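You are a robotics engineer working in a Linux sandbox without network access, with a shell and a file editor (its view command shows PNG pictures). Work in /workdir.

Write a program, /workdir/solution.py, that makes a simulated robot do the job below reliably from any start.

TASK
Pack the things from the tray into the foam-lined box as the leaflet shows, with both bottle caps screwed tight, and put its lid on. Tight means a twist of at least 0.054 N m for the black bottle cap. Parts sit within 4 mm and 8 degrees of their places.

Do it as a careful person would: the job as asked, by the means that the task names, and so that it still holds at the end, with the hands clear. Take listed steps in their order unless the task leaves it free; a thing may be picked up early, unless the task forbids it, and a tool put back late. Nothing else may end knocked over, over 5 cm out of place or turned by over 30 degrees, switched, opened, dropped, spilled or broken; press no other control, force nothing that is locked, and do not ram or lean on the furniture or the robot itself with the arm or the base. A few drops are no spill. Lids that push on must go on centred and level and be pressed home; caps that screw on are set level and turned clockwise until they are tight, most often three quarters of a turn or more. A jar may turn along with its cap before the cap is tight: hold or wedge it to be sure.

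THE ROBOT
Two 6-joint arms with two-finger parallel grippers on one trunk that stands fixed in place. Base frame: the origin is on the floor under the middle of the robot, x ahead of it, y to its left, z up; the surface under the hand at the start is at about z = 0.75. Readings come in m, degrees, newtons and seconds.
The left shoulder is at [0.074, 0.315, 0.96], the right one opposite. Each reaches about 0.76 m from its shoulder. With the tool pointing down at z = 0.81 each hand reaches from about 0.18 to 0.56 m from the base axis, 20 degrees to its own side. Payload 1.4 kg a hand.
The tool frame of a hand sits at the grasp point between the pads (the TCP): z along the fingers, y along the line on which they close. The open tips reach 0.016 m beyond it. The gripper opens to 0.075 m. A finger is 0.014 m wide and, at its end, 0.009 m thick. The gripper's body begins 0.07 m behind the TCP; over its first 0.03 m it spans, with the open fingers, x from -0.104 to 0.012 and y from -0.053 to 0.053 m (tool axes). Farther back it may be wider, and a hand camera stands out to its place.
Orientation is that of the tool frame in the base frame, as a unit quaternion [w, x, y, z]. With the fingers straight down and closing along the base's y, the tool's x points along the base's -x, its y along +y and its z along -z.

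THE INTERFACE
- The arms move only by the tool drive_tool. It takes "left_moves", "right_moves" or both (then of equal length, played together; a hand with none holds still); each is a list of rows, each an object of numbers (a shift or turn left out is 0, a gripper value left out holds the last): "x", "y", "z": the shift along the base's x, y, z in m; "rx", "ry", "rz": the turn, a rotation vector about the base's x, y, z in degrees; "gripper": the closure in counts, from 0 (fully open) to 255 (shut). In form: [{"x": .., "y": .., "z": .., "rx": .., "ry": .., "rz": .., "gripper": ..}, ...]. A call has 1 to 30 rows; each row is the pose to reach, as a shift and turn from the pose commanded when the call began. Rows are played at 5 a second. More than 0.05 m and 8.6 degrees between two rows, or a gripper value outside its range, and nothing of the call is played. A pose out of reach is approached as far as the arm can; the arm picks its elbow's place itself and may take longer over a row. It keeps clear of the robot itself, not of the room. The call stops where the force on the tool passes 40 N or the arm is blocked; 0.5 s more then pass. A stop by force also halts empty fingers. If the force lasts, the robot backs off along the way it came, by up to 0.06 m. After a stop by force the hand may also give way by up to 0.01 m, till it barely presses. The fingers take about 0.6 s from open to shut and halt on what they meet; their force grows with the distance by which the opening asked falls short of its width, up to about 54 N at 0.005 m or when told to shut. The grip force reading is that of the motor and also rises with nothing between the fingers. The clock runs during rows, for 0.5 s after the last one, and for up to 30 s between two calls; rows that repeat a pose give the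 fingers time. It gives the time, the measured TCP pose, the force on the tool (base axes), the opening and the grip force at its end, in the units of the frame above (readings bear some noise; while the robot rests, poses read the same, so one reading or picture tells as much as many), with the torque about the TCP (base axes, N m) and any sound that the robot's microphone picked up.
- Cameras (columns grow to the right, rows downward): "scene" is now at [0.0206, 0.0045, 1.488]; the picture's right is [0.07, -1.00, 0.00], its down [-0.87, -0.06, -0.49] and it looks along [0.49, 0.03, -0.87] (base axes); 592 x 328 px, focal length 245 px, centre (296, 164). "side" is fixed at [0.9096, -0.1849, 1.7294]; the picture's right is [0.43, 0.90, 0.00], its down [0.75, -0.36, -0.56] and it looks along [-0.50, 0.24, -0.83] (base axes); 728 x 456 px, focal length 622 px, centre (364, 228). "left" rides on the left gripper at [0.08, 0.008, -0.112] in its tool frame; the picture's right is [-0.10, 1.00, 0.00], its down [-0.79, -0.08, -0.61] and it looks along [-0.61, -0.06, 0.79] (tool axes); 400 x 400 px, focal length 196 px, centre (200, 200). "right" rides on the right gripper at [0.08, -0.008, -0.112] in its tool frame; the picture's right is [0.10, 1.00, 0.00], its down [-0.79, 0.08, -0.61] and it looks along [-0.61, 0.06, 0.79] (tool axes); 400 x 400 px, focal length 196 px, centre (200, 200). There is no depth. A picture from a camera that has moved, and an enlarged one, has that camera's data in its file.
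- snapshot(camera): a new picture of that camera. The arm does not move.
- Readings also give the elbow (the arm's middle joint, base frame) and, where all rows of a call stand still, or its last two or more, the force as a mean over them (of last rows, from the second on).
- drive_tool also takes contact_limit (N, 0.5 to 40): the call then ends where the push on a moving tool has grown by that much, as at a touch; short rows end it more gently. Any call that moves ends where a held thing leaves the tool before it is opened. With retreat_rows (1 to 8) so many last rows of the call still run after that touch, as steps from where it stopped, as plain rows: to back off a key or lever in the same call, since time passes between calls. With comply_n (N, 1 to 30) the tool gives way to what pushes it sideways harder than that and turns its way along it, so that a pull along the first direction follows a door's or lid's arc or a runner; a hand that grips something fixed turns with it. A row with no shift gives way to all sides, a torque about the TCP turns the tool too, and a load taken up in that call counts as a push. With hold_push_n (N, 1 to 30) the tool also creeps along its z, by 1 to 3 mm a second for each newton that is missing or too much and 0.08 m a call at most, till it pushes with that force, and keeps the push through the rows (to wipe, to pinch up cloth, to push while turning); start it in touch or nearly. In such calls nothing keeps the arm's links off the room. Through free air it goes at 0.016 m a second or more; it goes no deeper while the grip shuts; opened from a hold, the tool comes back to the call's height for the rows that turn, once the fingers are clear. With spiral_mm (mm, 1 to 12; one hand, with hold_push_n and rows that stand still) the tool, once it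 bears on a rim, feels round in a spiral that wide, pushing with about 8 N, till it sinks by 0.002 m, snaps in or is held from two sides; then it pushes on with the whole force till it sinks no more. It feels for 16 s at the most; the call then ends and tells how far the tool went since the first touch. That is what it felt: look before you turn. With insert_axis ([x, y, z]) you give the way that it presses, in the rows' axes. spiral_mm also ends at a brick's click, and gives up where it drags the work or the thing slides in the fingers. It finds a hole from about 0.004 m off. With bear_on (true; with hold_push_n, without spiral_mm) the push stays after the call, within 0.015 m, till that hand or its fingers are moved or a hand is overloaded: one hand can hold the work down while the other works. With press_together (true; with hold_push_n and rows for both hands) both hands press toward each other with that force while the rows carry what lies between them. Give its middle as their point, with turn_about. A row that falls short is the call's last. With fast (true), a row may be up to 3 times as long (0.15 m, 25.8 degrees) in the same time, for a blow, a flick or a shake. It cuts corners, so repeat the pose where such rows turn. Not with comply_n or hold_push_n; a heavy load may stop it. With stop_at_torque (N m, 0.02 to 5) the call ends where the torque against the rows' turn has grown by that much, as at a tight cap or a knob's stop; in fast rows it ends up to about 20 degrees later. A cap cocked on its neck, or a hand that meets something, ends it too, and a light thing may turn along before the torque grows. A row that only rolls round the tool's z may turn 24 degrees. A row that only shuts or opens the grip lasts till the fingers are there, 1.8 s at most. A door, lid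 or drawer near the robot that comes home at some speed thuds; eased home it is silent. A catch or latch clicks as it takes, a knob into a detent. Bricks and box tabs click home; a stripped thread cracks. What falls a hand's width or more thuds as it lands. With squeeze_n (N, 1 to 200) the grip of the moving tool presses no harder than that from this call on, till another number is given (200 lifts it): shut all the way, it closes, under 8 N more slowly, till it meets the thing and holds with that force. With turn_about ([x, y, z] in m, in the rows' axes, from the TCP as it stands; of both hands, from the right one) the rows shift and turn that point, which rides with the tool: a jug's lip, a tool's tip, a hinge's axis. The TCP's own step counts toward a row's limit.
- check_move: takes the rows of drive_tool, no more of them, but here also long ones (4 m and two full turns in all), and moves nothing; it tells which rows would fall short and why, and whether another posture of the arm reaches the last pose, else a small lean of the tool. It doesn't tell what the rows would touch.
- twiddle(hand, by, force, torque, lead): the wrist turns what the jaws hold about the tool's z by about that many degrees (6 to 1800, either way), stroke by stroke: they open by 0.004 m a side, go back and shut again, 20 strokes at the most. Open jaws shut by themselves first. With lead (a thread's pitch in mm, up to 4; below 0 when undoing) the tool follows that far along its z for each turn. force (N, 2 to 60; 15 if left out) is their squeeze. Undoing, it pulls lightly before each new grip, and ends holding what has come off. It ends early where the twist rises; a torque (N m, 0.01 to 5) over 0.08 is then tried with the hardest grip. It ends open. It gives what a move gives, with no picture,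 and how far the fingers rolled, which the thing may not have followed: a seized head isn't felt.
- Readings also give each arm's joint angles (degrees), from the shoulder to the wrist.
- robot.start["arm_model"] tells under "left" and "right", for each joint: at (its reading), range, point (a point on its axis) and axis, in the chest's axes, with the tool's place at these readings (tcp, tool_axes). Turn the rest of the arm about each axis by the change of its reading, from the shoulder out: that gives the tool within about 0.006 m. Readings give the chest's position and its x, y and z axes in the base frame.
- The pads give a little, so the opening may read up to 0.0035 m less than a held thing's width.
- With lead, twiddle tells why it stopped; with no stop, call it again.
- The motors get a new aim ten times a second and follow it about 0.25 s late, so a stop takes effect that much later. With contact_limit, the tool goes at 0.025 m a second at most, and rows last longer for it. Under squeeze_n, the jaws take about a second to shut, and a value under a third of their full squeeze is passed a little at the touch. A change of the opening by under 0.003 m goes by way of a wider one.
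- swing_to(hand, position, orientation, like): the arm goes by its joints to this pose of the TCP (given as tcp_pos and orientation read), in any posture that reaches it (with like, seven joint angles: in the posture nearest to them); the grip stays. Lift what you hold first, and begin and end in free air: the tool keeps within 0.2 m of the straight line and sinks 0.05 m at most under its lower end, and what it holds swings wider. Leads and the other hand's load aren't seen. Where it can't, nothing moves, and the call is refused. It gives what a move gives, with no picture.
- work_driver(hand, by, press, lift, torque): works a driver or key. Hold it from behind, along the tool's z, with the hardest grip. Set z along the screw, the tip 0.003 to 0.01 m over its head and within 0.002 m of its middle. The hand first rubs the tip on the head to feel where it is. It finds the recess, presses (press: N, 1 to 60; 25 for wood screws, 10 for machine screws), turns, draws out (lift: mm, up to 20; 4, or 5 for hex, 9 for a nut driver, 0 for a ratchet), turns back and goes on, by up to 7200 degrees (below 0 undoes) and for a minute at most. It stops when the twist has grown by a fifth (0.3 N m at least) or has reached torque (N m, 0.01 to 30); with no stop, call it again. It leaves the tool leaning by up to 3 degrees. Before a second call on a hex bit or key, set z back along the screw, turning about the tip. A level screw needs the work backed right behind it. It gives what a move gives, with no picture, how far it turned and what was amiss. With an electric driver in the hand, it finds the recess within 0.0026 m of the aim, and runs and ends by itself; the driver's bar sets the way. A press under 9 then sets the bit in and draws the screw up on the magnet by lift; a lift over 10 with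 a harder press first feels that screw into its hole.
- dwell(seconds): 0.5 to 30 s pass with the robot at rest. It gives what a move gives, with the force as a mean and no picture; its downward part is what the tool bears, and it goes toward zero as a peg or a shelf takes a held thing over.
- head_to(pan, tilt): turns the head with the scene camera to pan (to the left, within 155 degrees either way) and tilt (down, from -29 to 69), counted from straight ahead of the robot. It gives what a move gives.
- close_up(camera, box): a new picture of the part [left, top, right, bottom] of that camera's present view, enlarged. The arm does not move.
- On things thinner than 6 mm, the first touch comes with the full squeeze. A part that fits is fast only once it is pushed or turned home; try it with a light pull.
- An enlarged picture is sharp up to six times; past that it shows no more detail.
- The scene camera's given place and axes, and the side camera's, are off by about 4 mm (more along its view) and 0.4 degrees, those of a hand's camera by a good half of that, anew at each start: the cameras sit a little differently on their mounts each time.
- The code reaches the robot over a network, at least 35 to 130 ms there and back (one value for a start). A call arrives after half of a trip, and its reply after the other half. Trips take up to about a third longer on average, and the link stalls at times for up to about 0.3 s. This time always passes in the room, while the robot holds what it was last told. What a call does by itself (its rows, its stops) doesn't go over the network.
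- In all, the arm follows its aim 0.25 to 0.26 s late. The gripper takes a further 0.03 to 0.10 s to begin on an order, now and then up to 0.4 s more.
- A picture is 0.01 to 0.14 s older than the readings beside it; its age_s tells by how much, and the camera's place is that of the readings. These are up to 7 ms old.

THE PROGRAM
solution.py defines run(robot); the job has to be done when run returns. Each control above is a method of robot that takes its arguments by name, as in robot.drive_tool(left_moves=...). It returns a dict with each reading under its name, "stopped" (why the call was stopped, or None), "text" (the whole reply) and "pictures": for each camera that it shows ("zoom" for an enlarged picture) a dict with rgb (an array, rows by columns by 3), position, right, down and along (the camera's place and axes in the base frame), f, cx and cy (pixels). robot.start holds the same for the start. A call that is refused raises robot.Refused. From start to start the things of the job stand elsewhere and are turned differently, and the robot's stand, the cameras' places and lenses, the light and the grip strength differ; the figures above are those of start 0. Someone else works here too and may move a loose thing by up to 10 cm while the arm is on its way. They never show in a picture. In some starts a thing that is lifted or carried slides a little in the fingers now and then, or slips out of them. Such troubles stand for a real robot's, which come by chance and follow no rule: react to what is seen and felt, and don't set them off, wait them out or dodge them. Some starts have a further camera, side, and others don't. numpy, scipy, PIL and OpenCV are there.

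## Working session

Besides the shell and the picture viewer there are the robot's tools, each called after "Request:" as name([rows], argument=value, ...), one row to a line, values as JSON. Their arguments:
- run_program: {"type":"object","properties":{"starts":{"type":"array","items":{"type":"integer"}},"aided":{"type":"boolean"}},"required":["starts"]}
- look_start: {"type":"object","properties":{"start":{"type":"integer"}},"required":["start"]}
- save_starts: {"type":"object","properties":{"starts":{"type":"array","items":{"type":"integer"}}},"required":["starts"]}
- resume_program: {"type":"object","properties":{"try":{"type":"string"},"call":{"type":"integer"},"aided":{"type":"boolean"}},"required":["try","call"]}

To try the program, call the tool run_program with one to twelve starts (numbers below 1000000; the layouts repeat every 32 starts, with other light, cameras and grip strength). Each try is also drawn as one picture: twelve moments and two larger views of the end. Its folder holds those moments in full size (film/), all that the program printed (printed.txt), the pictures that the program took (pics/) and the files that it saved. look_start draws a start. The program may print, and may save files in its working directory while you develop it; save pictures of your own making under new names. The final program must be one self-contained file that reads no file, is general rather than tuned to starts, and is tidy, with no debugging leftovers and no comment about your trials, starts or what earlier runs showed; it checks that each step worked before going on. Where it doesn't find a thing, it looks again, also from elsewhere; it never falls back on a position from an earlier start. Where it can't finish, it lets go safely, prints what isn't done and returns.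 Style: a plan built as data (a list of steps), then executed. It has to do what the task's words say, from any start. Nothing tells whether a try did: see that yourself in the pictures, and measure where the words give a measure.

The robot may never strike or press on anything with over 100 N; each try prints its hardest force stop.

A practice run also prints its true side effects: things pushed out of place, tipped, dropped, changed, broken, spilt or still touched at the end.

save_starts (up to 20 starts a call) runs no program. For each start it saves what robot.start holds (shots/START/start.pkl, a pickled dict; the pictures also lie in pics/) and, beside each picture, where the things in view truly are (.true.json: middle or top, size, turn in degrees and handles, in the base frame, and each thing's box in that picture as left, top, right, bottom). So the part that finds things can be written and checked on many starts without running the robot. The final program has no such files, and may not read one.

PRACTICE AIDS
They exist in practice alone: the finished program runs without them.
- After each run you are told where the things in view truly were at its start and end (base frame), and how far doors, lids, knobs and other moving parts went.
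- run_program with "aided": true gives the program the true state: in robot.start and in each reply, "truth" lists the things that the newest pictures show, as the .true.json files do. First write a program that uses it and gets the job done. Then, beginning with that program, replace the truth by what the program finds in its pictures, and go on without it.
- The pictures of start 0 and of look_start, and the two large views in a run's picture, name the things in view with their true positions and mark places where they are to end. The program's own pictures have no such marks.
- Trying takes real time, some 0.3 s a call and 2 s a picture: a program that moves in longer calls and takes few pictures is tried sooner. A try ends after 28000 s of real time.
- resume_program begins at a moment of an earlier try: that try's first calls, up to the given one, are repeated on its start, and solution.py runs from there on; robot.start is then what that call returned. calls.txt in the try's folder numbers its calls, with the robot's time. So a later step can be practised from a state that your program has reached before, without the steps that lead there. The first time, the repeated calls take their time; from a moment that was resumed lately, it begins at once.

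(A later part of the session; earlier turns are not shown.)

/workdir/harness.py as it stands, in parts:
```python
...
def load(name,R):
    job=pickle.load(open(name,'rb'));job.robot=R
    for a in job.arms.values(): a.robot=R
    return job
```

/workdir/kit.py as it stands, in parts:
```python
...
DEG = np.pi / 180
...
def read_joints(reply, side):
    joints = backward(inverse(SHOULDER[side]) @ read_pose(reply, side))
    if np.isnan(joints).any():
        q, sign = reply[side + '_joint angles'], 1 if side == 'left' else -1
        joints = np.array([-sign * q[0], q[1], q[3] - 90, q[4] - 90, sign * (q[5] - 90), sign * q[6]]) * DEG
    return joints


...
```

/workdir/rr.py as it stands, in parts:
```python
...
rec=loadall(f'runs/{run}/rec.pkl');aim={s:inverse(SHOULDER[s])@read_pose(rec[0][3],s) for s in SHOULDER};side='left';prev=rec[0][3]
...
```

```bash
cd /workdir; cat src/62_find.py src/70_job.py
```

```text
# ---------------------------------------------------------------- finding parts

PAINTS = {  # brightness, red over green and yellow over blue, as logarithms against the tray's grey; spread of brightness
    'teal': (-0.45, -0.65, -0.3, 0.4), 'brown': (-0.8, 0.33, 0.3, 0.3), 'blue': (-0.25, -0.33, -0.72, 0.45),
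    'pink': (0, 0.34, 0.14, 0.45), 'orange': (-0.25, 0.47, 0.95, 0.4), 'red': (-0.5, 0.78, 0.45, 0.35),
    'green': (-0.25, -0.22, 0.3, 0.35), 'yellow': (0, 0.12, 0.88, 0.45), 'purple': (-0.1, 0.21, -0.25, 0.45),
    'beige': (-0.05, 0.17, 0.38, 0.45), 'black': (-1, 0, 0, 0.3), 'white': (0.5, 0, 0.04, 0.2),
    'tray': (0, 0, 0, 0.2), 'table': (-0.27, 0.21, 0.73, 0.25)}
COLOURS = {
    'battery': ['blue'], 'teal bottle': ['teal'], 'red reel': ['red'], 'cotton buds': ['purple'], 'soap': ['pink'],
    'charger': ['orange'], 'green tube': ['green'], 'plasters': ['yellow'], 'thread': ['beige'], 'brown bottle': ['brown'],
    'adaptor': ['black'], 'heater': ['white'], 'white reel': ['patterned'], 'white tube': ['patterned'],
    'cap': ['black']}
OPPONENTS = np.array([[1, 1, 1], [3, -3, 0], [1.5, 1.5, -3]]) / 3
SEARCH_CELL = 4 * MM
SLICES = np.array([10, 30, 45, 62]) * MM   # heights over the ground at which colours are sought


def tones(view):
    return cv2.transform(np.log(cv2.GaussianBlur(view.rgb.astype(np.float32), (0, 0), 0.8) + 8), OPPONENTS)


def tone_of(views, points, paint):
    """How grey shows in the views, judged by a surface of a known paint."""
    points = points.reshape(-1, 3)
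    seen = np.concatenate([sample(tones(view), view.project(points)[None])[0][view.sees(points)] for view in views])
    return np.median(seen, 0) - PAINTS[paint][:3]


def paint_maps(view, grey):
    """For each paint, how likely each pixel is to show it."""
    image, maps = tones(view) - np.float32(grey), {}
    for name, (*tone, scatter) in PAINTS.items():
        sigma = np.r_[scatter, 0.04 + 0.17 * np.abs(tone[1:]) + 0.04 * np.hypot(*tone[1:])]
        strain = cv2.transform(np.square((image - np.float32(tone)) / np.float32(sigma)), np.ones((1, 3)))
        maps[name] = (1 + strain / 8) ** -6
    total = sum(maps.values()) + 0.01
    maps = {name: likelihood / total for name, likelihood in maps.items()}
    detail = cv2.GaussianBlur(abs(image[..., 0] - cv2.GaussianBlur(image[..., 0], (0, 0), 1.5)), (0, 0), 3)
    maps['patterned'] = (maps['black'] + maps['tray'] + maps['white']) * detail ** 2 / (detail ** 2 + 0.025 ** 2)
    return maps


class Search:
    """Seeks parts in a set of views, over a grid of points on which they may rest."""

    def __init__(self, views, grey, ground):
        self.views, self.ground = views, ground
        self.edges = [edge_maps(view.contrast, 1.2) for view in views]
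        self.paints = [paint_maps(view, grey) for view in views]
        self.slices = [ground.reshape(-1, 3) + [0, 0, height] for height in SLICES]
        self.open = [[view.sees(points) / self.distance(view, points) ** 2 for view in views] for points in self.slices]
        self.known, self.room = [], np.ones(ground.shape[:2])
        solid = cv2.GaussianBlur(np.maximum(self.votes(['table'], 0), ground[..., Z] > TABLE_Z + 1 * MM), (0, 0), 2)
        self.solid = np.minimum(maximum_filter(solid, 17) / 0.4, 1)

    @staticmethod
    def distance(view, points):
        return np.linalg.norm(points - view.pose[:3, 3], axis=-1)

    def exclude(self, pose, solids):
        """Takes a known thing, and what it hides, out of the search."""
        self.known.append((pose, solids))
        for points, weights in zip(self.slices, self.open):
            local = apply(inverse(pose), points)
            for view, weight in zip(self.views, weights):
                weight[hidden(local, apply(inverse(pose), view.pose[:3, 3])[0], solids, 2 * MM)] = 0
        for solid in solids:
            outside = abs(apply(inverse(pose), self.ground + [0, 0, SLICES[0]]) - solid.middle) - solid.half
            self.room = np.minimum(self.room, np.linalg.norm(np.maximum(outside, 0), axis=2))

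    def colour(self, paints, i, points):
        pixels = self.views[i].project(points)
        return sum(sample(self.paints[i][paint], pixels) for paint in paints)

    def votes(self, paints, layer):
        """For each ground point, how far the views agree on these paints in one of the slices."""
        points, weights = self.slices[layer].reshape(self.ground.shape), np.reshape(self.open[layer], (-1, *self.room.shape))
        return sum(weight * self.colour(paints, i, points) for i, weight in enumerate(weights)) / (weights.sum(0) + 15)

    def spots(self, kind, height):
        """The ground points over which the kind's colours stand out up to some height, best first."""
        blur = np.linalg.norm(SHAPES[kind].size[:2]) / SEARCH_CELL / 6
        votes = np.mean([self.votes(COLOURS[kind], layer) for layer in np.flatnonzero(SLICES < height)], 0)
        votes = cv2.GaussianBlur(votes, (0, 0), blur) - cv2.GaussianBlur(votes, (0, 0), 5 + 2 * blur)
        return [self.ground[j, i] for j, i in peaks(votes * self.solid * np.minimum(self.room / 0.022, 1), 10, 7)]

    def scan(self, kind, spot, posture, turns):
        """The likeliest poses of a part near a spot, in one posture."""
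        shape = SHAPES[kind]
        reach = 3 + int(np.linalg.norm(shape.size) / 0.022)
        steps = np.arange(-reach, reach + 1) * 3 * MM
        offsets = np.array([(x, y, 0) for x in steps for y in steps])[:, None]
        yaws = np.linspace(0, turns * np.pi, 1 + int(turns * (6 + np.linalg.norm(shape.size) / 0.009)), endpoint=False)
        poses, scores = shift(*spot) @ turn(Z, yaws) @ posture, np.zeros((len(yaws), len(offsets)))
        for i in self.nearest(spot, 5):
            view = self.views[i]
            for pose, score in zip(poses, scores):
                edges = visible_edges(shape, pose, view)
                points, along, worth = (column[::1 + len(edges[0]) // 50] for column in edges)
                if len(points) > 5:
                    layers = direction_bins(edge_geometry(points, along, pose, view)[1])
                    x, y = view.project(apply(pose, points) + offsets).round().astype(int).clip(0, len(view.rgb) - 1).T
                    score += worth @ self.edges[i][layers[:, None], y, x] / (worth.sum() + 5)
                    inner = apply(pose, 0.7 * points[::3] + 0.3 * shape.middle)
                    score += 0.15 * self.colour(COLOURS[kind], i, inner + offsets).mean(1)
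        return [shift(steps[a], steps[b]) @ poses[k] for k, a, b in peaks(scores.reshape(-1, len(steps), len(steps)), 2, 3)]

    def nearest(self, spot, count):
        """The views that show the most around a spot."""
        points = spot + np.array([(x, y, z) for x in (-0.01, 0.01) for y in (-0.01, 0.01) for z in (0.015, 0.045)])
        worth = np.array([view.sees(points, self.known).sum() / self.distance(view, spot) for view in self.views])
        return [i for i in np.argsort(-worth)[:count] if worth[i] > 0]

    def judge(self, kind, pose, tilt):
        """Fits a part near a pose and gives a mark for its edges and colours."""
        shape, chosen = SHAPES[kind], self.nearest(pose[:3, 3], 7)
        sigma = lever(inverse(pose) @ shift(*pose[:3, 3])) @ spread((tilt, tilt, 6), (4, 4, 0.7 + tilt / 3))
        found = refine(shape, pose, [self.views[i] for i in chosen], sigma, 3 * MM, self.known)
        inner, colours = apply(found.pose, 0.7 * shape.points[::5] + 0.3 * shape.middle), [np.zeros(5)]
        colours += [self.colour(COLOURS[kind], i, inner[None])[0][self.views[i].sees(inner, self.known)] for i in chosen]
        overlap = -clearance(shape.solids, found.pose, self.known, 0.001)[0]
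        return (found.support * found.count / (found.count + 15) + 0.3 * np.concatenate(colours).mean()
                - (overlap > 0.004)), found.pose

    def best(self, kind, lying, phantoms):
        """The mark and the pose of the likeliest part of a kind, other than the phantoms."""
        shape, found = SHAPES[kind], []
        turns = 0 if kind == 'cap' and not lying else 1 + lying

        def around(spot, stances):
            for stance in stances:
                for guess in self.scan(kind, spot, stance, turns):
                    mark, pose = self.judge(kind, guess, 3 if lying else 0.1)
                    false = any(other.kind == kind and gap(other.pose, pose)[0] < 0.008 for other in phantoms)
                    found.append((mark - false, pose, spot[Z], stance))
            return max(found, key=lambda one: one[0])

        for count, spot in enumerate(self.spots(kind, 0.02 if lying else shape.size[Z])):
            mark, pose, level, stance = around(spot, postures(shape)[1:] if lying else [np.eye(4)])
            if mark > 0.8 - 0.01 * count:
                break
        return around(np.r_[apply(pose, shape.middle)[0, :2], level], [stance])[:2]


# ---------------------------------------------------------------- what is where

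CALIBRATION_ANGLES = [  # lean, sideways lean and roll of the tool, in degrees, for the left arm
    (15, 0, 0), (20, 12, -45), (15, -15, -90), (30, 15, -100), (35, -12, -30), (12, 18, 20), (30, -10, 60),
    (15, 12, 100), (8, -18, 85), (45, 0, 10)]
SURVEY_ANGLES = [(0, 0, 0), (10, 0, -90), (10, 0, 90), (25, 0, 0), (30, 0, -70), (30, 0, 70), (5, 0, -110),
                 (5, 0, 110), (40, 0, 20), (10, 0, -40), (10, 0, 40), (40, 0, -20)]


class Lost(Trouble):
    """Something is not where it was."""


@dataclass(eq=False)
class Part:
    kind: str
    pose: np.ndarray
    place: str = None   # the name of its place in the box, once it is there

    @property
    def shape(self):
        return SHAPES[self.kind]

    @property
    def body(self):
        return self.pose, self.shape.solids

    @property
    def corners(self):
        return apply(self.pose, self.shape.corners)

    def doubt(self, turns_deg, shifts_mm):
        """A spread about and along the base's axes."""
        return lever(inverse(self.pose) @ shift(*self.pose[:3, 3])) @ spread(turns_deg, shifts_mm)


def on_table(pose):
    return standing(*pose[:2, 3], TABLE_Z, yaw_of(pose))


def grid(frame, xs, ys, step):
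    """Points that cover a rectangle in a frame's plane."""
    x, y = np.meshgrid(np.arange(*xs, step), np.arange(*ys, step))
    return apply(frame, np.dstack([x, y, 0 * x]))


class Bench:
    """The arms, and what is known of the things on the table."""

    def __init__(self, robot):
        self.robot = robot
        self.arms = {side: Arm(robot, side) for side in ('left', 'right')}
        self.box = self.tray = self.lid = None
        self.parts = []
        self.phantoms = []  # what was taken for a part and turned out to be none
        self.fixed = [(shift(0.5, 0, TABLE_Z), [block(1500, 2500, -100, 0)])]

    def holder(self):
        return next((arm for arm in self.arms.values() if arm.part), None)

    def loose(self, kind=None):
        return [part for part in self.parts if not part.place and kind in (None, part.kind)]

    def packed(self, place):
        return next((part for part in self.parts if part.place == place), None)

    def missing(self):
        """The kind of each part that has not been found."""
        wanted = Counter(place.kind for place in PLACES.values()) - Counter(part.kind for part in self.parts)
        return [kind for kind in COLOURS for _ in range(wanted[kind])]

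    def obstacles(self, *without):
        """All that is known to stand about."""
        without += tuple(arm.part for arm in self.arms.values())
        things = [(self.box, box_shape().solids), (self.tray, TRAY_SOLIDS)]
        things += [part.body for part in self.parts if part not in without]
        return self.fixed + [(pose, solids) for pose, solids in things if pose is not None]

    def blockers(self, *without):
        """All that is known to block a view."""
        held = [(arm.tool @ arm.held, arm.part.shape.solids) for arm in self.arms.values() if arm.part not in (None, *without)]
        return self.obstacles(*without)[len(self.fixed):] + held

    def surroundings(self):
        """The obstacles for long moves, which keep above whatever may stand on the table unseen."""
        return self.obstacles() + [(shift(0.5, 0, TABLE_Z), [block(1500, 2500, 0, 80)])]

    def park(self, *arms):
        for arm in arms or self.arms.values():
            if abs(arm.joints - arm.rest).max() > 3 * DEG:
                arm.travel(arm.rest, self.surroundings())

    def call(self, arm):
        """Makes room for an arm."""
        self.park(*(other for other in self.arms.values() if other is not arm))
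        return arm

    # ------------------------------------------------------------ the box, the tray and the lid

    def scene(self):
        self.park()
        return View(self.robot.snapshot(camera='scene')['pictures']['scene'])

    def spot(self, shape, view, middle, reach, yaws):
        """Finds a large thing on the table in the head's picture."""
        guesses = sweep(shape, view, (*middle, TABLE_Z), reach, yaws, 4 * MM, 6)
        found = max((refine(shape, guess, [view], spread((0, 0, 5), (20, 20, 3)), 4 * MM) for guess in guesses),
                    key=lambda found: found.support)
        LOG('spot', round(found.support, 2), found.count, found.pose[:3, 3], yaw_of(found.pose) / DEG)
        return on_table(found.pose)

    def find_furniture(self):
        view = self.scene()
        facing = np.arange(-125, -54, 2.5) * DEG
        self.box = self.spot(box_shape(spacing=6), view, (0.42, -0.05), (0.25, 0.35), np.r_[facing, facing + np.pi])
        x, y = self.box[:2, 3]
        self.tray = self.spot(TRAY, view, (x + 0.05, y + 0.33), (0.15, 0.13), np.arange(-15, 16, 1.5) * DEG)
        self.lid = Part('lid', self.spot(LID, view, (x, y - 0.35), (0.15, 0.15), facing))
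        self.parts = [self.lid]
        behind = apply(self.box, BOX.corners)[:, X].max()
        leaflet = shift(behind, self.tray[Y, 3] - 0.18, TABLE_Z) @ turn(Y, 25 * DEG)
        self.fixed[1:] = [(leaflet, [block(400, 500, 0, 320, x=200, y=-250)])]

    def follow_furniture(self):
        """Finds the box and the lid anew in the head's picture; tells whether the box has been moved."""
        view, turns = self.scene(), np.arange(-40, 41, 2.5) * DEG
        if not self.lid.place and not self.holder_of(self.lid):
            pose = self.spot(LID, view, self.lid.pose[:2, 3], (0.13, 0.13), yaw_of(self.lid.pose) + turns)
            if (np.array(gap(pose, self.lid.pose)) > (0.012, 2 * DEG)).any():
                self.lid.pose = pose
        pose = self.spot(self.box_edges(6), view, self.box[:2, 3], (0.13, 0.13), yaw_of(self.box) + turns)
        moved = (np.array(gap(pose, self.box)) > (0.008, 2 * DEG)).any()
        LOG('follow', D(self.box, pose), moved)
        if moved:
            self.move_box(pose)
        return moved

    def holder_of(self, part):
        return next((arm for arm in self.arms.values() if arm.part is part), None)

    def box_edges(self, spacing):
        return box_shape(frozenset(part.place for part in self.parts), spacing)

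    def move_box(self, pose):
        for part in self.parts:
            if part.place:
                part.pose = pose @ inverse(self.box) @ part.pose
        self.box = pose

    def check_box(self, view, near, sigma):
        """Brings the box's pose up to date, as it shows around a pose near which the hand is to work."""
        found = fit(self.box_edges(3), self.box, [view], lever(inverse(self.box) @ near) @ sigma, self.blockers()[1:])
        LOG(' box', round(found.support, 2), found.count, D(near, found.pose @ inverse(self.box) @ near))
        SHOW(view, box_shape(), found.pose)
        if found.count > 25 and found.support < 0.6:
            raise Lost('the box is not where it was')
        self.move_box(found.pose)

    def calibrate(self, side):
        """Learns how far an arm's readings are off, from pictures of the box."""
        arm = self.call(self.arms[side])
        arm.model = ArmModel(side, arm.model.mount)
        mirror = np.array([1, 1, 1] if side == 'left' else [1, -1, -1])
        points = apply(self.box, [(x * MM, y * MM, FOAM_TOP * MM) for x, y, *_ in POCKETS.values()])
        misfits = np.zeros(0)
        for angles in CALIBRATION_ANGLES:
            doubt = 1 / (1 + len(misfits))
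            tool = arm.vantage(points, mirror * angles, 0.875 + 0.075 * doubt + np.array([0, 0.03, 0.06]),
                               self.surroundings(), 0.03 + 0.05 * doubt, (4 + 12 * doubt) * DEG)
            if tool is None:
                continue
            arm.travel(tool, self.surroundings(), opening=0, margin=0.03 + 0.03 * doubt)
            view = arm.look()
            found = align(box_shape(), self.box, view, int(15 + 45 * doubt))
            if found.support > 0.55:
                arm.model.learn(arm.joints, view.pose, found, self.box)
                misfits = arm.model.solve()
        LOG('cal', arm.side, misfits.round(1))
        if self.follow_furniture():
            raise Lost('the box was moved')
        if (misfits < 2).sum() < 6:
            raise Trouble(f'the {side} camera has not seen enough of the box')

    # ------------------------------------------------------------ the parts

    def tour(self, arm, points, count):
        """Pictures from several sides that between them show the points."""
        views, need = [], np.ones(len(points))
        for angles in SURVEY_ANGLES[:count]:
            tool = self.call(arm).vantage(points, angles, [0.87, 0.9, 0.93], self.surroundings(), 0.025, 4 * DEG, need)
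            if tool is not None:
                arm.travel(tool, self.surroundings(), opening=0)
                views.append(arm.look())
                near = np.linalg.norm(points - views[-1].pose[:3, 3], axis=1) < 0.36
                need[views[-1].sees(points) & near] *= 0.35
        return views

    def ground(self, points):
        """The points, put on what lies under them."""
        heights = np.full(points.shape[:-1], TABLE_Z)
        for pose, half, height in ((self.tray, TRAY.high, TRAY_FLOOR), (self.lid.pose, LID.high, LID_TOP),
                                   (self.box, BOX.high, FOAM_TOP)):
            heights[(abs(apply(inverse(pose), points)) < half)[..., :2].all(-1)] = TABLE_Z + height * MM
        return np.concatenate([points[..., :2], heights[..., None]], -1)

    def survey(self):
        """Makes sure of the parts that are known and seeks the others: about the tray, then the box, then the lid."""
        left, right = self.arms.values()
        area = self.tray, (-0.22, 0.33), (-0.19, 0.31)
        views = self.tour(left, grid(*area, 0.06).reshape(-1, 3) + [0.03, 0.03, 0.03], 12)
        self.place_tray(views)
        grey = tone_of(views, grid(self.tray, (-0.16, 0.16), (-0.14, 0.14), 0.01), 'tray')
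        self.seek(left, views, grey, area, [(self.box, BOX.solids)])
        if self.missing():
            area = self.box, (-0.22, 0.22), (-0.2, 0.2)
            views = self.tour(left, grid(*area, 0.06).reshape(-1, 3) + [0, 0, 0.03], 9)
            self.seek(left, views, grey, area, [(self.box, box_shape().solids)])
        if self.missing() or any(part is not self.lid and part.pose[Y, 3] < self.box[Y, 3] for part in self.loose()):
            area = self.lid.pose, (-0.25, 0.25), (-0.2, 0.2)
            views = self.tour(right, grid(*area, 0.06).reshape(-1, 3) + [0, 0, 0.03], 9)
            grey = tone_of(views, grid(self.lid.pose @ shift(z=LID_TOP * MM), (-0.13, 0.13), (-0.09, 0.09), 0.01), 'white')
            self.seek(right, views, grey, area, [(self.box, BOX.solids)])
        if self.missing():
            raise Trouble('not found: ' + ', '.join(self.missing()))

    def place_tray(self, views):
        fits = []
        for x, y in ((0, 0), (0.035, 0), (-0.035, 0), (0, 0.035), (0, -0.035), (0.07, 0), (-0.07, 0)):
            fits.append(fit(TRAY, self.tray @ shift(x, y), views, spread((0.1, 0.1, 1.5), (12, 12, 1)), self.blockers()[2:]))
            LOG('tray', round(fits[-1].support, 2), fits[-1].count, D(self.tray, fits[-1].pose))
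            if fits[-1].support > 0.72:
                break
        self.tray = on_table(max(fits, key=lambda found: found.support).pose)

    def seek(self, arm, views, grey, area, known):
        """Forgets the loose parts that the views show to be gone, and adds the missing ones that they show."""
        for part in self.loose():
            found = self.glance(part, [view for view in views if Search.distance(view, part.pose[:3, 3]) < 0.4])
            if part is not self.lid and found.count > 60 and found.support < 0.45:
                LOG('gone', part.kind, found.support, found.count)
                self.parts.remove(part)
        if not self.missing():
            return
        search = Search(views, grey, self.ground(grid(*area, SEARCH_CELL)))
        for body in known + [part.body for part in self.parts]:
            search.exclude(*body)
        for sure in (True, False, False):
            for kind in self.missing():
                mark, pose = search.best(kind, False, self.phantoms)
                if mark < 0.8 and not sure:
                    mark, pose = max((mark, pose), search.best(kind, True, self.phantoms), key=lambda one: one[0])
                LOG('seek', kind, sure, round(mark, 2), pose[:3, 3], pose[2, 2].round(1))
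                part = Part(kind, pose)
                if mark > 0.8 or (mark > 0.6 and not sure and self.confirm(arm, part)):
                    self.parts.append(part)
                    search.exclude(*part.body)

    def confirm(self, arm, part):
        """Whether enlarged pictures from close by show a part that may be there."""
        views = []
        for angles in SURVEY_ANGLES[:6]:
            tool = arm.vantage(part.corners, angles, [0.87, 0.9], self.surroundings(), 0.025, 4 * DEG)
            if tool is not None and len(views) < 3:
                arm.travel(tool, self.surroundings())
                views.append(arm.look(part.corners, 0.02))
        found = fit(part.shape, part.pose, views, part.doubt((1, 1, 4), (3, 3, 1)), self.blockers())
        LOG('confirm', part.kind, round(found.support, 2), found.count, D(part.pose, found.pose))
        if found.support < 0.5:
            self.phantoms.append(part)
            return False
        part.pose = found.pose
        return True

    def glance(self, part, views):
        return refine(part.shape, part.pose, views, part.doubt((0.3, 0.3, 1.5), (2, 2, 1)), 2 * MM, self.blockers(part))

    def sight(self, arm, part, turns_deg, shifts_mm, border=0.01):
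        """Looks at a part where it rests and brings its pose up to date."""
        view = arm.look(part.corners, border)
        found = fit(part.shape, part.pose, [view], part.doubt(turns_deg, shifts_mm), self.blockers(part))
        LOG(' sight', round(found.support, 2), found.count, D(part.pose, found.pose))
        SHOW(view, part.shape, found.pose)
        if found.support < 0.45:
            raise Lost(f'the {part.kind} is not where it was')
        part.pose = found.pose
        return view

    def check_around(self, arm):
        """Makes sure that the things under a hand, which it must keep clear of, have not been moved."""
        view = arm.look()
        found = refine(self.box_edges(4), self.box, [view], spread(0.5, 3), 3 * MM, self.blockers()[1:])
        LOG(' around box', round(found.support, 2), found.count)
        if found.count > 100 and found.support < 0.4:
            raise Lost('the box is not where it was')
        for part in self.loose():
            if part is not arm.part and np.linalg.norm(part.pose[:2, 3] - arm.tool[:2, 3]) < 0.2:
                found = self.glance(part, [view])
                if found.count > 25 and found.support < 0.45:
                    wide = found.support
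                    found = self.glance(part, [arm.look(part.corners, 0.02)])
                    LOG(' around', part.kind, round(wide, 2), round(found.support, 2), found.count)
                    if found.count > 25 and found.support < 0.33:
                        raise Lost(f'the {part.kind} is not where it was')
```

```bash
cd /workdir; cat src/75_work.py src/80_run.py src/99_dev.py; cat solution.py; cat runs/022_start64/log.txt
```

```text
# ---------------------------------------------------------------- carrying parts

SQUEEZE = 30  # N


class Packer(Bench):
    errand = None   # the place that the carried part is meant for, and the room that it is to leave free

    def seats(self, name):
        """The poses at which a part may be let go in its place, and what each costs."""
        place = PLACES[name]
        if place.kind == 'cap':
            yaws = np.arange(0, 360, 30) * DEG
            return self.box @ shift(place.x, place.y, place.floor) @ turn(Z, yaws), 0 * yaws
        ways = [(0, 0, 0)] if name == 'lid' else [(0, 0, 0), (0.007, 0, 0.4)]
        if abs(place.y) > 0.04:
            ways += [(0.011, np.sign(place.y) * tilt * DEG, 0.5 + 0.15 * tilt) for tilt in (4, 8)]
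        poses = [shift(place.x, place.y, place.floor + drop) @ turn(X, tilt) @ turn(Z, yaw)
                 for drop, tilt, _ in ways for yaw in (0, np.pi)]
        return self.box @ np.array(poses), np.repeat([cost for *_, cost in ways], 2)

    def bottle_for(self, cap):
        return self.packed(cap.replace('cap', 'bottle'))

    def rests(self, part, keep_free=()):
        """The free poses on the tray and the lid at which a part may be set down, and what each costs."""
        if part is self.lid:
            return part.home[None], np.zeros(1)
        others = [other.body for other in self.parts if other not in (part, self.lid)]
        others += [(self.box, BOX.solids), (self.lid.pose, LID.solids[1:]), *self.fixed[1:], *keep_free]
        upright = part.pose[Z, Z] > 0.7
        on_tray = resting_places(part.shape, self.tray @ shift(z=TRAY_FLOOR * MM), (0.157, 0.137), others, upright)
        on_lid = resting_places(part.shape, self.lid.pose @ shift(z=LID_TOP * MM), (0.13, 0.09), others, upright)
        return np.concatenate([on_tray[0], on_lid[0]]), np.r_[on_tray[1], on_lid[1] + 0.8]

    def plan(self, part, place, keep_free=(), without=()):
        """The next carry of a part toward its place or, if a hand holds it, the rest of this carry."""
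        arms, grasps, obstacles = list(self.arms.values()), grasps_for(part.kind), self.obstacles(part, *without)
        holder = self.holder_of(part)
        if holder:
            grasps = Grasps(np.concatenate([grasps.tools, [inverse(holder.held)]]), np.r_[grasps.widths, holder.opening],
                            np.r_[grasps.costs, 3])
            take = np.full((len(arms), len(grasps.costs)), np.inf)
            take[arms.index(holder), -1] = -3
        else:
            take = np.array([station_costs(arm, part.pose, grasps, obstacles) for arm in arms])
        if keep_free:
            ends, leave = [None], np.zeros((1, take.size))
        else:
            ends, prices = self.seats(place)
            leave = np.array([np.concatenate([station_costs(arm, end, grasps, obstacles) + price + 0.8 * self.blind(arm, end, grasps)
                                              for arm in arms]) for end, price in zip(ends, prices)])
        leg = first_leg(arms, grasps, take.ravel(), leave, ends, lambda: self.rests(part, keep_free), obstacles, not keep_free)
        cost = leg.cost if leg else np.inf
        if not holder and part is not self.lid and part.pose[Z, Z] > 0.95 and take.min() > 0.7:
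            askew = askew_grasps(part.kind)
            for arm in arms:
                costs = station_costs(arm, part.pose, askew, obstacles) + askew.costs + 2.5 * CARRY_COST + leave.min()
                if costs.min() < cost:
                    cost, best = costs.min(), costs.argmin()
                    leg = Leg(arm, askew.tools[best], askew.widths[best], None, False, cost)
        return leg

    def blind(self, arm, end, grasps):
        """For each grasp, whether a wall of the box would hide the place from the hand's camera."""
        mouth = inverse(self.box) @ shift(z=0.02) @ end
        return hidden((mouth @ grasps.tools @ arm.model.mount)[:, :3, 3], mouth[:3, 3], box_shape().solids[:4], 0)

    def choose(self, places):
        """The next carry for one of the places: its part, its errand and its leg."""
        for place in places:
            options = [(part, (place, ()), self.plan(part, place)) for part in self.loose(PLACES[place].kind)]
            options = [option for option in options if option[2]]
            if options:
                return min(options, key=lambda option: option[2].cost)
        for place in places:
            for part in self.loose(PLACES[place].kind):
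                option = self.clear_way(part, place)
                if option:
                    return option
        raise Trouble(f'no way was found to pack the {places[0]}')

    def clear_way(self, part, place):
        """A carry that takes away one of the loose parts that keep the hand from this one."""
        near = sorted(set(self.loose()) - {part, self.lid}, key=lambda other: gap(other.pose, part.pose)[0])
        for without in [*([other] for other in near[:6]), *itertools.combinations(near[:5], 2), near]:
            leg = self.plan(part, place, (), without)
            if leg is None:
                continue
            hand = [(leg.arm.above(part.pose @ leg.grasp, height), open_hand(leg.width)) for height in (0, 0.03)]
            for other in without:
                if clearance(other.shape.solids, other.pose, hand)[0] < 0.006:
                    aside = self.plan(other, None, hand)
                    if aside:
                        return other, (None, hand), aside
        return None

    def pack(self, *places):
        """Puts parts into these places, in any order."""
        for _ in range(10 * len(places)):
            waiting = [place for place in places if not self.packed(place)]
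            if not waiting:
                return
            arm, leg = self.holder(), None
            if not arm:
                part, self.errand, leg = self.choose(waiting)
                arm = leg.arm
                t = part.pose @ leg.grasp
                LOG(part.kind, self.errand[0], arm.side, 'final' if leg.final else 'askew' if leg.end is None else 'rest', 'cost %.1f slant %.0f tilt %.0f' % (leg.cost, np.arccos(np.clip(-t[2, 2], -1, 1)) / DEG, np.arcsin(t[2, 1]) / DEG), leg.grasp[:3, 3] / MM, leg.grasp[:3, 1])
                self.pick(arm, part, leg)
            self.deliver(arm, leg)
        raise Trouble(f'the {waiting[0]} does not get to its place')

    def deliver(self, arm, leg):
        """Takes the part in a hand to its place or to a resting place."""
        part, arrived = arm.part, False
        for _ in range(5):
            if not self.still_fits(arm, leg):
                leg, arrived = self.plan(part, *self.errand) or self.way_back(arm), False
                LOG(' replanned', leg.final, leg.cost)
            if arrived:
                break
            self.hover(arm, leg.end @ inverse(arm.held))
            part.pose, before = arm.tool @ arm.held, self.box
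            view = arm.look(np.vstack([part.corners, leg.end[:3, 3]]), 0.07)
            self.check_hold(arm, view)
            if leg.final:
                self.check_box(view, leg.end, spread(0.5, (4, 4, 2)))
                leg.end = self.box @ inverse(before) @ leg.end
                if part.kind == 'cap':
                    bottle = self.bottle_for(self.errand[0])
                    self.sight(arm, bottle, (0.5, 0.5, 2), (0.8, 0.8, 0.4), 0.02)
                    leg.end[:2, 3] = apply(bottle.pose, (0, 0, bottle.shape.high[Z]))[0, :2]
            else:
                self.check_around(arm)
            arrived = True
        else:
            raise Trouble(f'the {part.kind} keeps moving in the fingers')
        if leg.final:
            self.insert(arm, self.errand[0], inverse(self.box) @ leg.end)
        else:
            self.set_down(arm, leg.end)

    def hold_cost(self, arm, pose, least):
        """What it costs to leave the part in a hand at a pose, as it now sits in the fingers."""
        hold = Grasps(inverse(arm.held)[None], np.array([arm.opening]), np.zeros(1))
        return station_costs(arm, pose, hold, self.obstacles(), least)[0]

    def still_fits(self, arm, leg):
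        return leg is not None and leg.end is not None and self.hold_cost(arm, leg.end, LEAST_ROOM / 3) < np.inf

    def way_back(self, arm):
        """A leg that takes the part in a hand to any resting place."""
        poses, prices = self.rests(arm.part)
        costs = reach_costs(arm, poses @ inverse(arm.held)) + prices
        for best in np.argsort(costs)[:150]:
            if self.hold_cost(arm, poses[best], LEAST_ROOM) < np.inf:
                return Leg(arm, inverse(arm.held), arm.opening, poses[best], False, costs[best])
        raise Trouble(f'there is no place to put the {arm.part.kind}')

    def hover(self, arm, tool, opening=None):
        self.call(arm).travel(arm.above(tool, LIFT), self.surroundings(), opening)
        arm.settle(arm.above(tool, LIFT), 0.004)

    def reach_round(self, arm, part, grasp, width):
        """Brings the open fingers round a part, looking at it on the way down."""
        self.hover(arm, part.pose @ grasp, width + 2 * FINGER_GAP)
        self.sight(arm, part, (0.3, 0.3, 3), (4, 4, 1), 0.02)
        self.check_around(arm)
        arm.column(part.pose @ grasp, 0.03)
        arm.settle(arm.above(part.pose @ grasp, 0.03), 0.002)
        self.sight(arm, part, (0.3, 0.3, 1), (1, 1, 0.7))
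        tool = part.pose @ grasp
        arm.column(tool, 0, 0.01, gain=0)
        LOG(' down', D(tool, arm.tool), arm.force)
        if arm.tool[Z, 3] > tool[Z, 3] + 0.007 or not arm.settle(tool, 0.0015):
            arm.mishaps.append(tool)
            raise Trouble(f'the fingers did not get round the {part.kind}')

    def pick(self, arm, part, leg):
        self.reach_round(arm, part, leg.grasp, leg.width)
        self.sight(arm, part, 0.3, 0.5)
        tool = arm.tool
        arm.grip(0, SQUEEZE)
        LOG(' grip', arm.opening, leg.width, D(tool, arm.tool), arm.force)
        if arm.empty:
            arm.mishaps.append(tool)
            raise Lost(f'the fingers missed the {part.kind}')
        shares = (1, 0.7, 0.4, 0) if leg.end is None else (1,)
        arm.taken = [squared(inverse(tool) @ part.pose, part.kind, share) for share in shares]
        arm.part, arm.held = part, arm.taken[0]
        arm.rise()
        self.check_hold(arm, arm.look(apply(arm.tool @ arm.held, part.shape.corners), 0.02))
        LOG(' opening', arm.opening)

    def check_hold(self, arm, view):
        """Brings up to date how a part sits in the fingers."""
        part, walls = arm.part, [(self.box, box_shape().solids[:4])]
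        if arm.empty:
            raise Lost(f'the {part.kind} has slipped out of the fingers')

        def near(held, turns, shifts):
            return fit(part.shape, arm.tool @ held, [view], lever(inverse(held)) @ spread(turns, shifts), walls)

        if len(arm.taken) > 1:
            fits = [near(held, 3, 2) for held in arm.taken]
            LOG(' askew', [(round(f.support, 2), D(arm.taken[0], inverse(arm.tool) @ f.pose)) for f in fits], D(arm.taken[0], arm.taken[-1]))
            arm.taken = [inverse(arm.tool) @ max(fits, key=lambda found: found.support).pose]
        found, slid = near(arm.taken[0], 0.8, 0.7), near(arm.taken[0], (1, 6, 1), (4, 0.7, 4))
        if max(found.support, slid.support) < 0.5:
            slid = max(slid, near(arm.taken[0], (1, 15, 1), (8, 0.7, 8)), key=lambda one: one.support)
        LOG(' hold', round(found.support, 2), round(slid.support, 2), found.count, D(arm.taken[0], inverse(arm.tool) @ found.pose), D(arm.taken[0], inverse(arm.tool) @ slid.pose))
        if slid.support > found.support + 0.07:
            found, arm.taken = slid, [inverse(arm.tool) @ slid.pose]
        SHOW(view, part.shape, found.pose)
        part.pose, arm.held = found.pose, inverse(arm.tool) @ found.pose

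    def insert(self, arm, name, seat):
        """Lowers the part in a hand into its place, to a pose in the box's frame, and lets it go."""
        part, place = arm.part, PLACES[name]
        mouth = shift(z=place.mouth - seat[Z, 3]) @ seat

        def lower(height):
            arm.column(self.box @ mouth @ inverse(arm.held), height)
            arm.settle(arm.above(self.box @ mouth @ inverse(arm.held), height), 0.0006 + 0.1 * height)

        lower(0.012)
        for nudge in [(0, 0), (0, 0), (0, 0), (1, 0), (-1, 0), (0, 1), (0, -1), (0, 0)]:
            part.pose = arm.tool @ arm.held
            view = arm.look(np.vstack([part.corners, apply(self.box @ mouth, part.shape.corners[::2])]), 0.03)
            self.check_hold(arm, view)
            self.check_box(view, self.box @ mouth, spread(0.3, 1.5))
            LOG(' at', D(self.box @ mouth, part.pose))
            lower(0.003)
            arm.column(self.box @ shift(*np.array(nudge) * MM) @ seat @ inverse(arm.held), 0, 0.006, gain=0)
            LOG(' in', D(self.box @ mouth, arm.tool @ arm.held), arm.force)
            if (inverse(self.box) @ arm.tool @ arm.held)[Z, 3] < place.mouth - min(0.006, (place.mouth - place.floor) / 2):
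                break
            arm.column(self.box @ mouth @ inverse(arm.held), 0.005, gain=0)
        else:
            arm.mishaps.append(self.box @ seat @ inverse(arm.held))
            raise Trouble(f'the {part.kind} does not go into its place')
        part.pose = arm.tool @ arm.held
        self.release(arm)
        self.check_seat(arm, part, name, standing(*seat[:2, 3], place.floor, yaw_of(seat)))

    def check_seat(self, arm, part, name, home):
        """Counts a part as packed if it has settled at a pose in the box's frame."""
        view = arm.look(part.corners, 0.03)
        released = inverse(self.box) @ part.pose
        self.check_box(view, part.pose, spread(0.3, 1.5))
        seated, stuck = (fit(part.shape, self.box @ pose, [view], spread(1.5, (1, 1, 2)), self.blockers(part))
                         for pose in (home, released))
        found = stuck if stuck.support > seated.support + 0.07 else seated
        part.pose = found.pose
        LOG(' seated', round(seated.support, 2), round(stuck.support, 2), D(self.box @ home, seated.pose), D(self.box @ home, stuck.pose))
        SHOW(view, part.shape, found.pose)
        if found.support < 0.45:
            raise Lost(f'the {part.kind} is not in its place')
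        distance, angle = gap(self.box @ home, found.pose)
        if distance < 0.0035 and angle < 6 * DEG:
            part.pose, part.place = self.box @ home, name

    def release(self, arm):
        arm.grip(arm.opening + 2 * FINGER_GAP + 1 * MM)
        arm.part = None
        arm.rise()

    def set_down(self, arm, pose):
        part, tool = arm.part, pose @ inverse(arm.held)
        arm.column(tool, 0.008)
        arm.settle(arm.above(tool, 0.008), 0.0015)
        arm.column(tool, -0.004, 0.004, gain=0)
        LOG(' set down', D(pose, arm.tool @ arm.held), arm.force)
        if (arm.tool @ arm.held)[Z, 3] > pose[Z, 3] + 0.004:
            arm.mishaps.append(tool)
            raise Trouble(f'something is in the way of the {part.kind}')
        part.pose = pose
        self.release(arm)
        self.sight(arm, part, (0.3, 0.3, 3), (3, 3, 1), 0.02)


# ---------------------------------------------------------------- caps, lid and recovery

PITCH = 0.0025
TIGHT_CAP_Z = 0.062     # of a tight cap's foot in the box's frame
TWIST = 0.07            # N m at which a stroke ends; the job asks for 0.054
CAP_WIDTH = 0.019       # leaves the open fingers a little less than the usual gap
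STROKE_STEP = 6 * DEG


class Job(Packer):
    def stroke_for(self, cap):
        """The arm that can turn a cap farthest at one go, and its grasps along that stroke, clockwise."""
        yaws = -np.arange(0, 2 * np.pi, STROKE_STEP)
        pose, obstacles = self.box @ shift(*(inverse(self.box) @ cap.pose)[:2, 3], TIGHT_CAP_Z), self.obstacles(*self.caps())
        strokes = []
        for arm, slant in itertools.product(self.arms.values(), np.array([0, 15, 30, -15, 45]) * DEG):
            tools = turn(Z, yaws) @ shift(z=0.0105) @ turn(Y, slant) @ shift(z=0.016) @ POINT_DOWN
            costs = station_costs(arm, pose, Grasps(tools, np.full(len(yaws), CAP_WIDTH), 0 * yaws), obstacles, 0.003)
            good = np.tile(np.isfinite(costs) & (arm.model.leeway(pose @ tools) > 5 * DEG), 2)
            for first in range(len(yaws)):
                length = np.argmin(good[first:])
                strokes.append((min(length * STROKE_STEP, 150 * DEG) - 2 * abs(slant) + 0.001 * length, length, arm,
                                np.roll(tools, -first, 0)[:length]))
        _, length, arm, tools = max(strokes, key=lambda stroke: stroke[0] - 9 * (stroke[1] < 7))
        if length < 7:
            raise Trouble('no hand can turn the cap')
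        return arm, inverse(cap.pose) @ shift(z=cap.pose[Z, 3] - pose[Z, 3]) @ pose @ tools

    def caps(self):
        return [part for part in self.parts if part.kind == 'cap' and part.place]

    def twist(self, arm, cap, stroke, squeeze):
        """Grips a cap and turns it along a stroke; gives the angle and whether the twist ended it."""
        arm.settle(cap.pose @ stroke[0], 0.001)
        arm.grip(0, squeeze)
        if arm.empty:
            raise Lost('the cap is not on its bottle')
        start, sink = arm.tool, 0.0015 + PITCH * np.arange(len(stroke)) * STROKE_STEP / (2 * np.pi)
        path = arm.model.joints(shift(z=-sink) @ cap.pose @ stroke)
        stopped = arm.drive(subdivide([arm.joints, *path[1:], path[-1]]), gain=0, stop_at_torque=TWIST)
        angle = (10 * DEG - yaw_of(arm.tool @ inverse(start))) % (2 * np.pi) - 10 * DEG
        LOG(' twist', round(angle / DEG), stopped, D(start, arm.tool), arm.torque, arm.force, arm.opening, TEXT(arm.text))
        if stopped:
            centre = shift(*cap.pose[:3, 3])
            back = centre @ turn(Z, 4 * DEG) @ inverse(centre) @ arm.tool
            arm.drive(subdivide([arm.joints, arm.model.joints(back)]), gain=0)
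        arm.grip(CAP_WIDTH + 2 * FINGER_GAP)
        cap.pose[Z, 3] = max(cap.pose[Z, 3] - PITCH * angle / (2 * np.pi), self.box[Z, 3] + TIGHT_CAP_Z)
        return angle, bool(stopped)

    def screw(self, name):
        cap = self.packed(name)
        arm, stroke = self.stroke_for(cap)
        LOG('screw', arm.side, len(stroke) * STROKE_STEP / DEG, np.arccos(-stroke[0][2, 2].clip(-1, 1)) / DEG)
        self.reach_round(arm, cap, stroke[0], CAP_WIDTH)
        turned, stalled = 0, False
        while turned < 6 * np.pi:
            angle, stopped = self.twist(arm, cap, stroke, 12 if turned < 4 * np.pi else 18)
            turned += angle
            if stalled and stopped and angle < 40 * DEG:
                break
            stalled = stopped
            back = stroke[:min(round(angle / STROKE_STEP), len(stroke) - 1) + 1][::-1]
            arm.drive(subdivide([arm.joints, *arm.model.joints(cap.pose @ back)]))
        arm.rise()
        view = arm.look(cap.corners, 0.06)
        self.check_box(view, cap.pose, spread((0.3, 0.3, 3), (3, 3, 1)))
        found = fit(cap.shape, cap.pose, [view], spread(2, (0.7, 0.7, 3)), self.blockers(cap))
        LOG(' screwed', round(turned / DEG), round(found.support, 2), D(cap.pose, found.pose), (inverse(self.box) @ found.pose)[:3, 3] / MM)
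        SHOW(view, cap.shape, found.pose)


def LOG(*words):
    pass


def SHOW(*words):
    pass


def D(a, b):
    step = to_step(inverse(a) @ b)
    return '[%.1f %.1f %.1f | %.1f %.1f %.1f]' % (*step[3:] / MM, *step[:3] / DEG)


def TEXT(text):
    return [line for line in text.split('\n') if not line.startswith(('left_', 'right_', 'chest', 't:', 'right joints', 'left joints'))]
import sys
sys.path.insert(0,'/workdir')
from harness import *
def run(robot):
    R,LOG=setup(robot)
    try:
        job=load('/workdir/runs/017_start64/job1.pkl',R);R.tag='cap'
        for c in ('teal cap','brown cap'):
            job.pack(c);job.screw(c)
        save(job,'job2.pkl');LOG('saved',2)
    except Exception:
        LOG(traceback.format_exc()[-700:])
[0 0s 8c] cap teal cap left final cost 3.6 slant 0 tilt 0 [ 0.   0.  26.6] [-1.  0.  0.]
[2 241s 8c]  sight 0.81 56 [-0.3 1.0 0.3 | -0.0 0.0 0.3]
[3 241s 8c]  around box 0.0 0
[5 243s 8c]  sight 0.78 59 [0.5 0.5 0.2 | -0.0 0.0 0.0]
[6 244s 8c]  down [0.7 1.4 -0.1 | 0.1 -0.1 0.0] [-0.3  0.   0.7]
[8 245s 8c]  sight 0.77 60 [-0.4 -0.6 -0.1 | 0.1 -0.0 -0.0]
[9 247s 8c]  grip 0.0199 0.020622053116575258 [0.0 -0.0 0.3 | 0.1 -0.0 0.0] [-1.5 -0.2  0.7]
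[12 250s 8c]  hold 0.67 0.75 45 [-0.2 0.4 0.0 | 0.6 -0.0 0.0] [-0.1 0.4 0.2 | 1.4 0.1 -0.0]
[12 250s 8c]  opening 0.0199
[14 256s 8c]  hold 0.86 0.9 45 [-0.0 0.1 -0.1 | 0.1 -0.0 0.0] [0.1 0.7 -1.1 | 0.6 -0.2 0.0]
[14 256s 8c]  box 0.93 594 [-0.1 -0.6 -0.1 | 0.0 -0.0 -0.1]
[15 256s 8c]  sight 0.79 126 [-0.6 -0.6 0.0 | 0.1 -0.1 -0.5]
[17 258s 9c]  hold 0.85 0.84 44 [0.0 0.0 -0.0 | 0.0 0.0 0.0] [0.0 0.1 -0.1 | 0.0 0.0 0.0]
[17 258s 9c]  box 0.9 104 [-0.6 0.2 0.2 | 0.1 0.0 0.1]
[17 258s 9c]  at [1.2 -0.3 13.3 | -0.1 -0.0 -0.2]
[22 263s 9c]  in [-0.2 -0.1 -6.3 | 0.2 0.0 -0.3] [ 0.   0.2 -0.3]
[26 267s 9c]  box 0.92 123 [0.8 -0.5 0.2 | 0.0 -0.2 0.0]
[26 267s 9c]  seated 0.8 0.8 [-0.1 -0.5 -0.7 | 0.2 -0.3 0.1] [-0.2 -0.6 -0.6 | 0.2 -0.2 -0.4]
[26 267s 9c] screw left 192.0 0.0
[28 273s 10c]  sight 0.78 71 [-0.8 0.5 0.2 | -0.0 -0.1 -0.1]
[29 273s 10c]  around box 0.92 745
[31 274s 10c]  sight 0.76 71 [0.5 1.0 -0.3 | -0.1 -0.0 -0.0]
[32 276s 10c]  down [-0.4 0.5 -0.1 | -0.3 -0.0 -0.2] [-0.6  0.7  0. ]
[35 287s 10c]  twist 186 None [-0.2 -0.8 1.5 | -0.1 0.7 -173.9] [-0.02 -0.07  0.  ] [ 0.6 -1.8  1.8] 0.0198 []
[41 306s 10c]  twist 186 None [0.3 -1.2 1.2 | -0.0 0.3 -174.1] [ 0.   -0.02  0.02] [ 1.  -1.5 -0.1] 0.0202 []
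[52 331s 10c]  twist 185 None [-2.4 1.2 1.5 | 0.1 -0.3 -174.9] [0.01 0.01 0.12] [-0.5  0.3  0.3] 0.0199 []
[57 342s 10c]  twist 3 stopped in row 3 (left hand): the torque grew by the amount asked; the commanded pose is now the measured one [0.7 -1.7 -0.8 | -0.1 0.2 3.3] [ 0.   -0.02 -0.01] [ 0.7 -0.5  1.4] 0.0203 ['stopped in row 3 (left hand): the torque grew by the amount asked; the commanded pose is now the measured one']
[63 348s 10c]  twist 11 stopped in row 3 (left hand): the torque grew by the amount asked; the commanded pose is now the measured one [-0.3 -0.4 -0.1 | -0.2 0.1 10.7] [ 0.02 -0.01 -0.02] [0.3 0.1 1.1] 0.0201 ['stopped in row 3 (left hand): the torque grew by the amount asked; the commanded pose is now the measured one']
[68 352s 10c]  box 0.88 395 [-0.9 0.3 0.3 | -0.1 -0.0 -0.1]
[68 352s 10c]  screwed 571 0.79 [0.6 -0.7 0.9 | 1.5 0.9 0.1] [ 19.463 -54.422  62.896]
[68 352s 17c] battery None left rest cost 4.0 slant 0 tilt 0 [ 0.  0. 56.] [ 0. -1.  0.]
[71 366s 17c]  sight 0.86 185 [0.5 -2.9 -0.1 | 0.0 -0.0 0.1]
[74 367s 17c]  around box 0.0 0
[77 369s 18c]  sight 0.86 185 [-0.1 0.3 -0.2 | 0.2 0.0 -0.0]
[78 371s 18c]  down [0.1 -1.6 4.5 | 0.4 -0.1 -0.0] [3.2 0.4 0.1]
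[83 375s 18c] Traceback (most recent call last):
  File "solution.py", line 9, in run
    job.pack(c);job.screw(c)
    ~~~~~~~~^^^
  File "/workdir/kit.py", line 1665, in pack
    self.pick(arm, part, leg)
    ~~~~~~~~~^^^^^^^^^^^^^^^^
  File "/workdir/kit.py", line 1736, in pick
    self.reach_round(arm, part, leg.grasp, leg.width)
    ~~~~~~~~~~~~~~~~^^^^^^^^^^^^^^^^^^^^^^^^^^^^^^^^^
  File "/workdir/kit.py", line 1733, in reach_round
    raise Trouble(f'the fingers did not get round the {part.kind}')
kit.Trouble: the fingers did not get round the battery
```

```bash
cd /workdir; cat rr.py; cat > t40.py <<'E'
import pickle,sys
from harness import *
recs=[]
with open(f'runs/{sys.argv[1]}/rec.pkl','rb') as f:
    while True:
        try: recs.append(pickle.load(f))
        except EOFError: break
side=sys.argv[4] if len(sys.argv)>4 else 'left'
for n,name,k,r in recs[int(sys.argv[2]):int(sys.argv[3])+1]:
    if name=='drive_tool':
        rows=k.get(side+'_moves')
        if rows is None: continue
        l=rows[-1]
        print(n,len(rows),np.array([l[a] for a in 'xyz'])*1000,np.array([l[a] for a in ('rx','ry','rz')]),'->',np.array(r[side+'_tcp_pos'])*1000,read_joints(r,side)/DEG,r[side+'_ft_force'],r['stopped'])
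    else: print(n,name)
E
python t40.py 022_start64 69 83
```

```text
"""rr.py run n0 n1: calls with the joints' trailing"""
from dev import *
run=[d for d in sorted(os.listdir('runs')) if d.startswith(sys.argv[1])][0];n0,n1=map(int,sys.argv[2:4])
rec=loadall(f'runs/{run}/rec.pkl');aim={s:inverse(SHOULDER[s])@read_pose(rec[0][3],s) for s in SHOULDER};side='left';prev=rec[0][3]
for n,name,k,r in rec[1:]:
    x=''
    if 't' not in r: continue
    for s in SHOULDER:
        if s+'_moves' in k:
            side=s;w=k[s+'_moves'][-1];p=aim[s].copy();p[:3,:3]=Rotation.from_rotvec([w['rx'],w['ry'],w['rz']],degrees=True).as_matrix()@p[:3,:3];p[:3,3]+=[w['x'],w['y'],w['z']];aim[s]=p
            x='rows %d dz %.1f %s'%(len(k[s+'_moves']),w['z']*1e3,{a:b for a,b in k.items() if 'moves' not in a} or '')
            if r['stopped'] or 'hold_push_n' in k: aim[s]=inverse(SHOULDER[s])@read_pose(r,s)
    if n0<=n<=n1:
        q=read_joints(r,side)
        print(n,name[:5],'%.1f'%(r['t']-prev['t']),side[0],'q',(q/DEG).round(0).astype(int),'lag',((backward(aim[side])-q)/DEG).round(1),'mm',((forward(q)-aim[side])[:3,3]/MM).round(1),'F',r[side+'_ft_force'],x,' '.join(TEXT(r['text']))[:110] if name!='close_up' else '')
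    prev=r
69 25 [247.317 431.873 -33.862] [  14.705   -1.612 -148.741] -> [575.1 439.9 910.3] [ 10.105  57.451 -53.755 -11.681   1.389 -99.958] [-0.4, -0.7, 1.1] None
70 1 [-0.488  0.033  1.363] [ 0.04  -0.237 -0.018] -> [573.  437.9 902.2] [  9.915  57.979 -53.061 -11.758   1.441 -99.92 ] [6.1, 1.4, 1.7] None
71 close_up
72 snapshot
73 1 [0. 0. 0.] [0. 0. 0.] -> [572.3 439.4 900.5] [  10.086   58.015  -52.756  -11.937    1.453 -100.008] [1.4, 1.0, -0.5] None
74 snapshot
75 4 [  4.07    0.817 -58.331] [-0.884  3.336  0.028] -> [576.6 439.2 840.8] [ 10.096  65.473 -53.955 -14.672   1.088 -99.964] [6.0, 1.6, -1.1] None
76 1 [0.224 0.75  2.576] [ 0.069 -0.314  0.069] -> [576.6 440.7 844. ] [  10.255   64.748  -53.231  -15.088    1.09  -100.046] [0.5, 0.3, -0.1] None
77 close_up
78 4 [ -1.089  -1.386 -34.862] [-0.146  0.68  -0.062] -> [575.3 439.6 809.4] [  10.156   65.552  -46.979  -21.569    1.113 -100.023] [3.2, 0.4, 0.1] None
79 1 [ 1.991 -0.493  7.426] [ 0.107 -0.608 -0.044] -> [577.3 439.9 817.4] [  10.156   65.134  -47.94   -20.763    1.093 -100.028] [0.9, -0.7, 0.3] None
80 1 [-0.936 -1.332 -6.379] [-0.074  0.355 -0.059] -> [576.7 439.5 811.7] [ 10.124  65.024 -46.426 -22.166   1.095 -99.996] [3.7, 0.6, 0.7] None
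81 1 [ 0.164 -1.133  1.807] [-0.063  0.295 -0.059] -> [578.2 438.6 818. ] [ 10.007  65.083 -47.967 -20.845   1.073 -99.961] [-2.7, -0.4, -1.1] None
82 1 [-1.259  0.164 -4.934] [-0.039  0.265  0.1  ] -> [576.9 438.  812. ] [  9.97   65.415 -47.286 -21.443   1.065 -99.919] [3.5, 0.7, 1.1] None
83 1 [0.786 1.539 5.755] [ 0.08  -0.331  0.204] -> [578.9 440.9 820.6] [ 10.204  64.978 -48.303 -20.751   1.173 -99.84 ] [4.4, 0.5, 0.0] None
```

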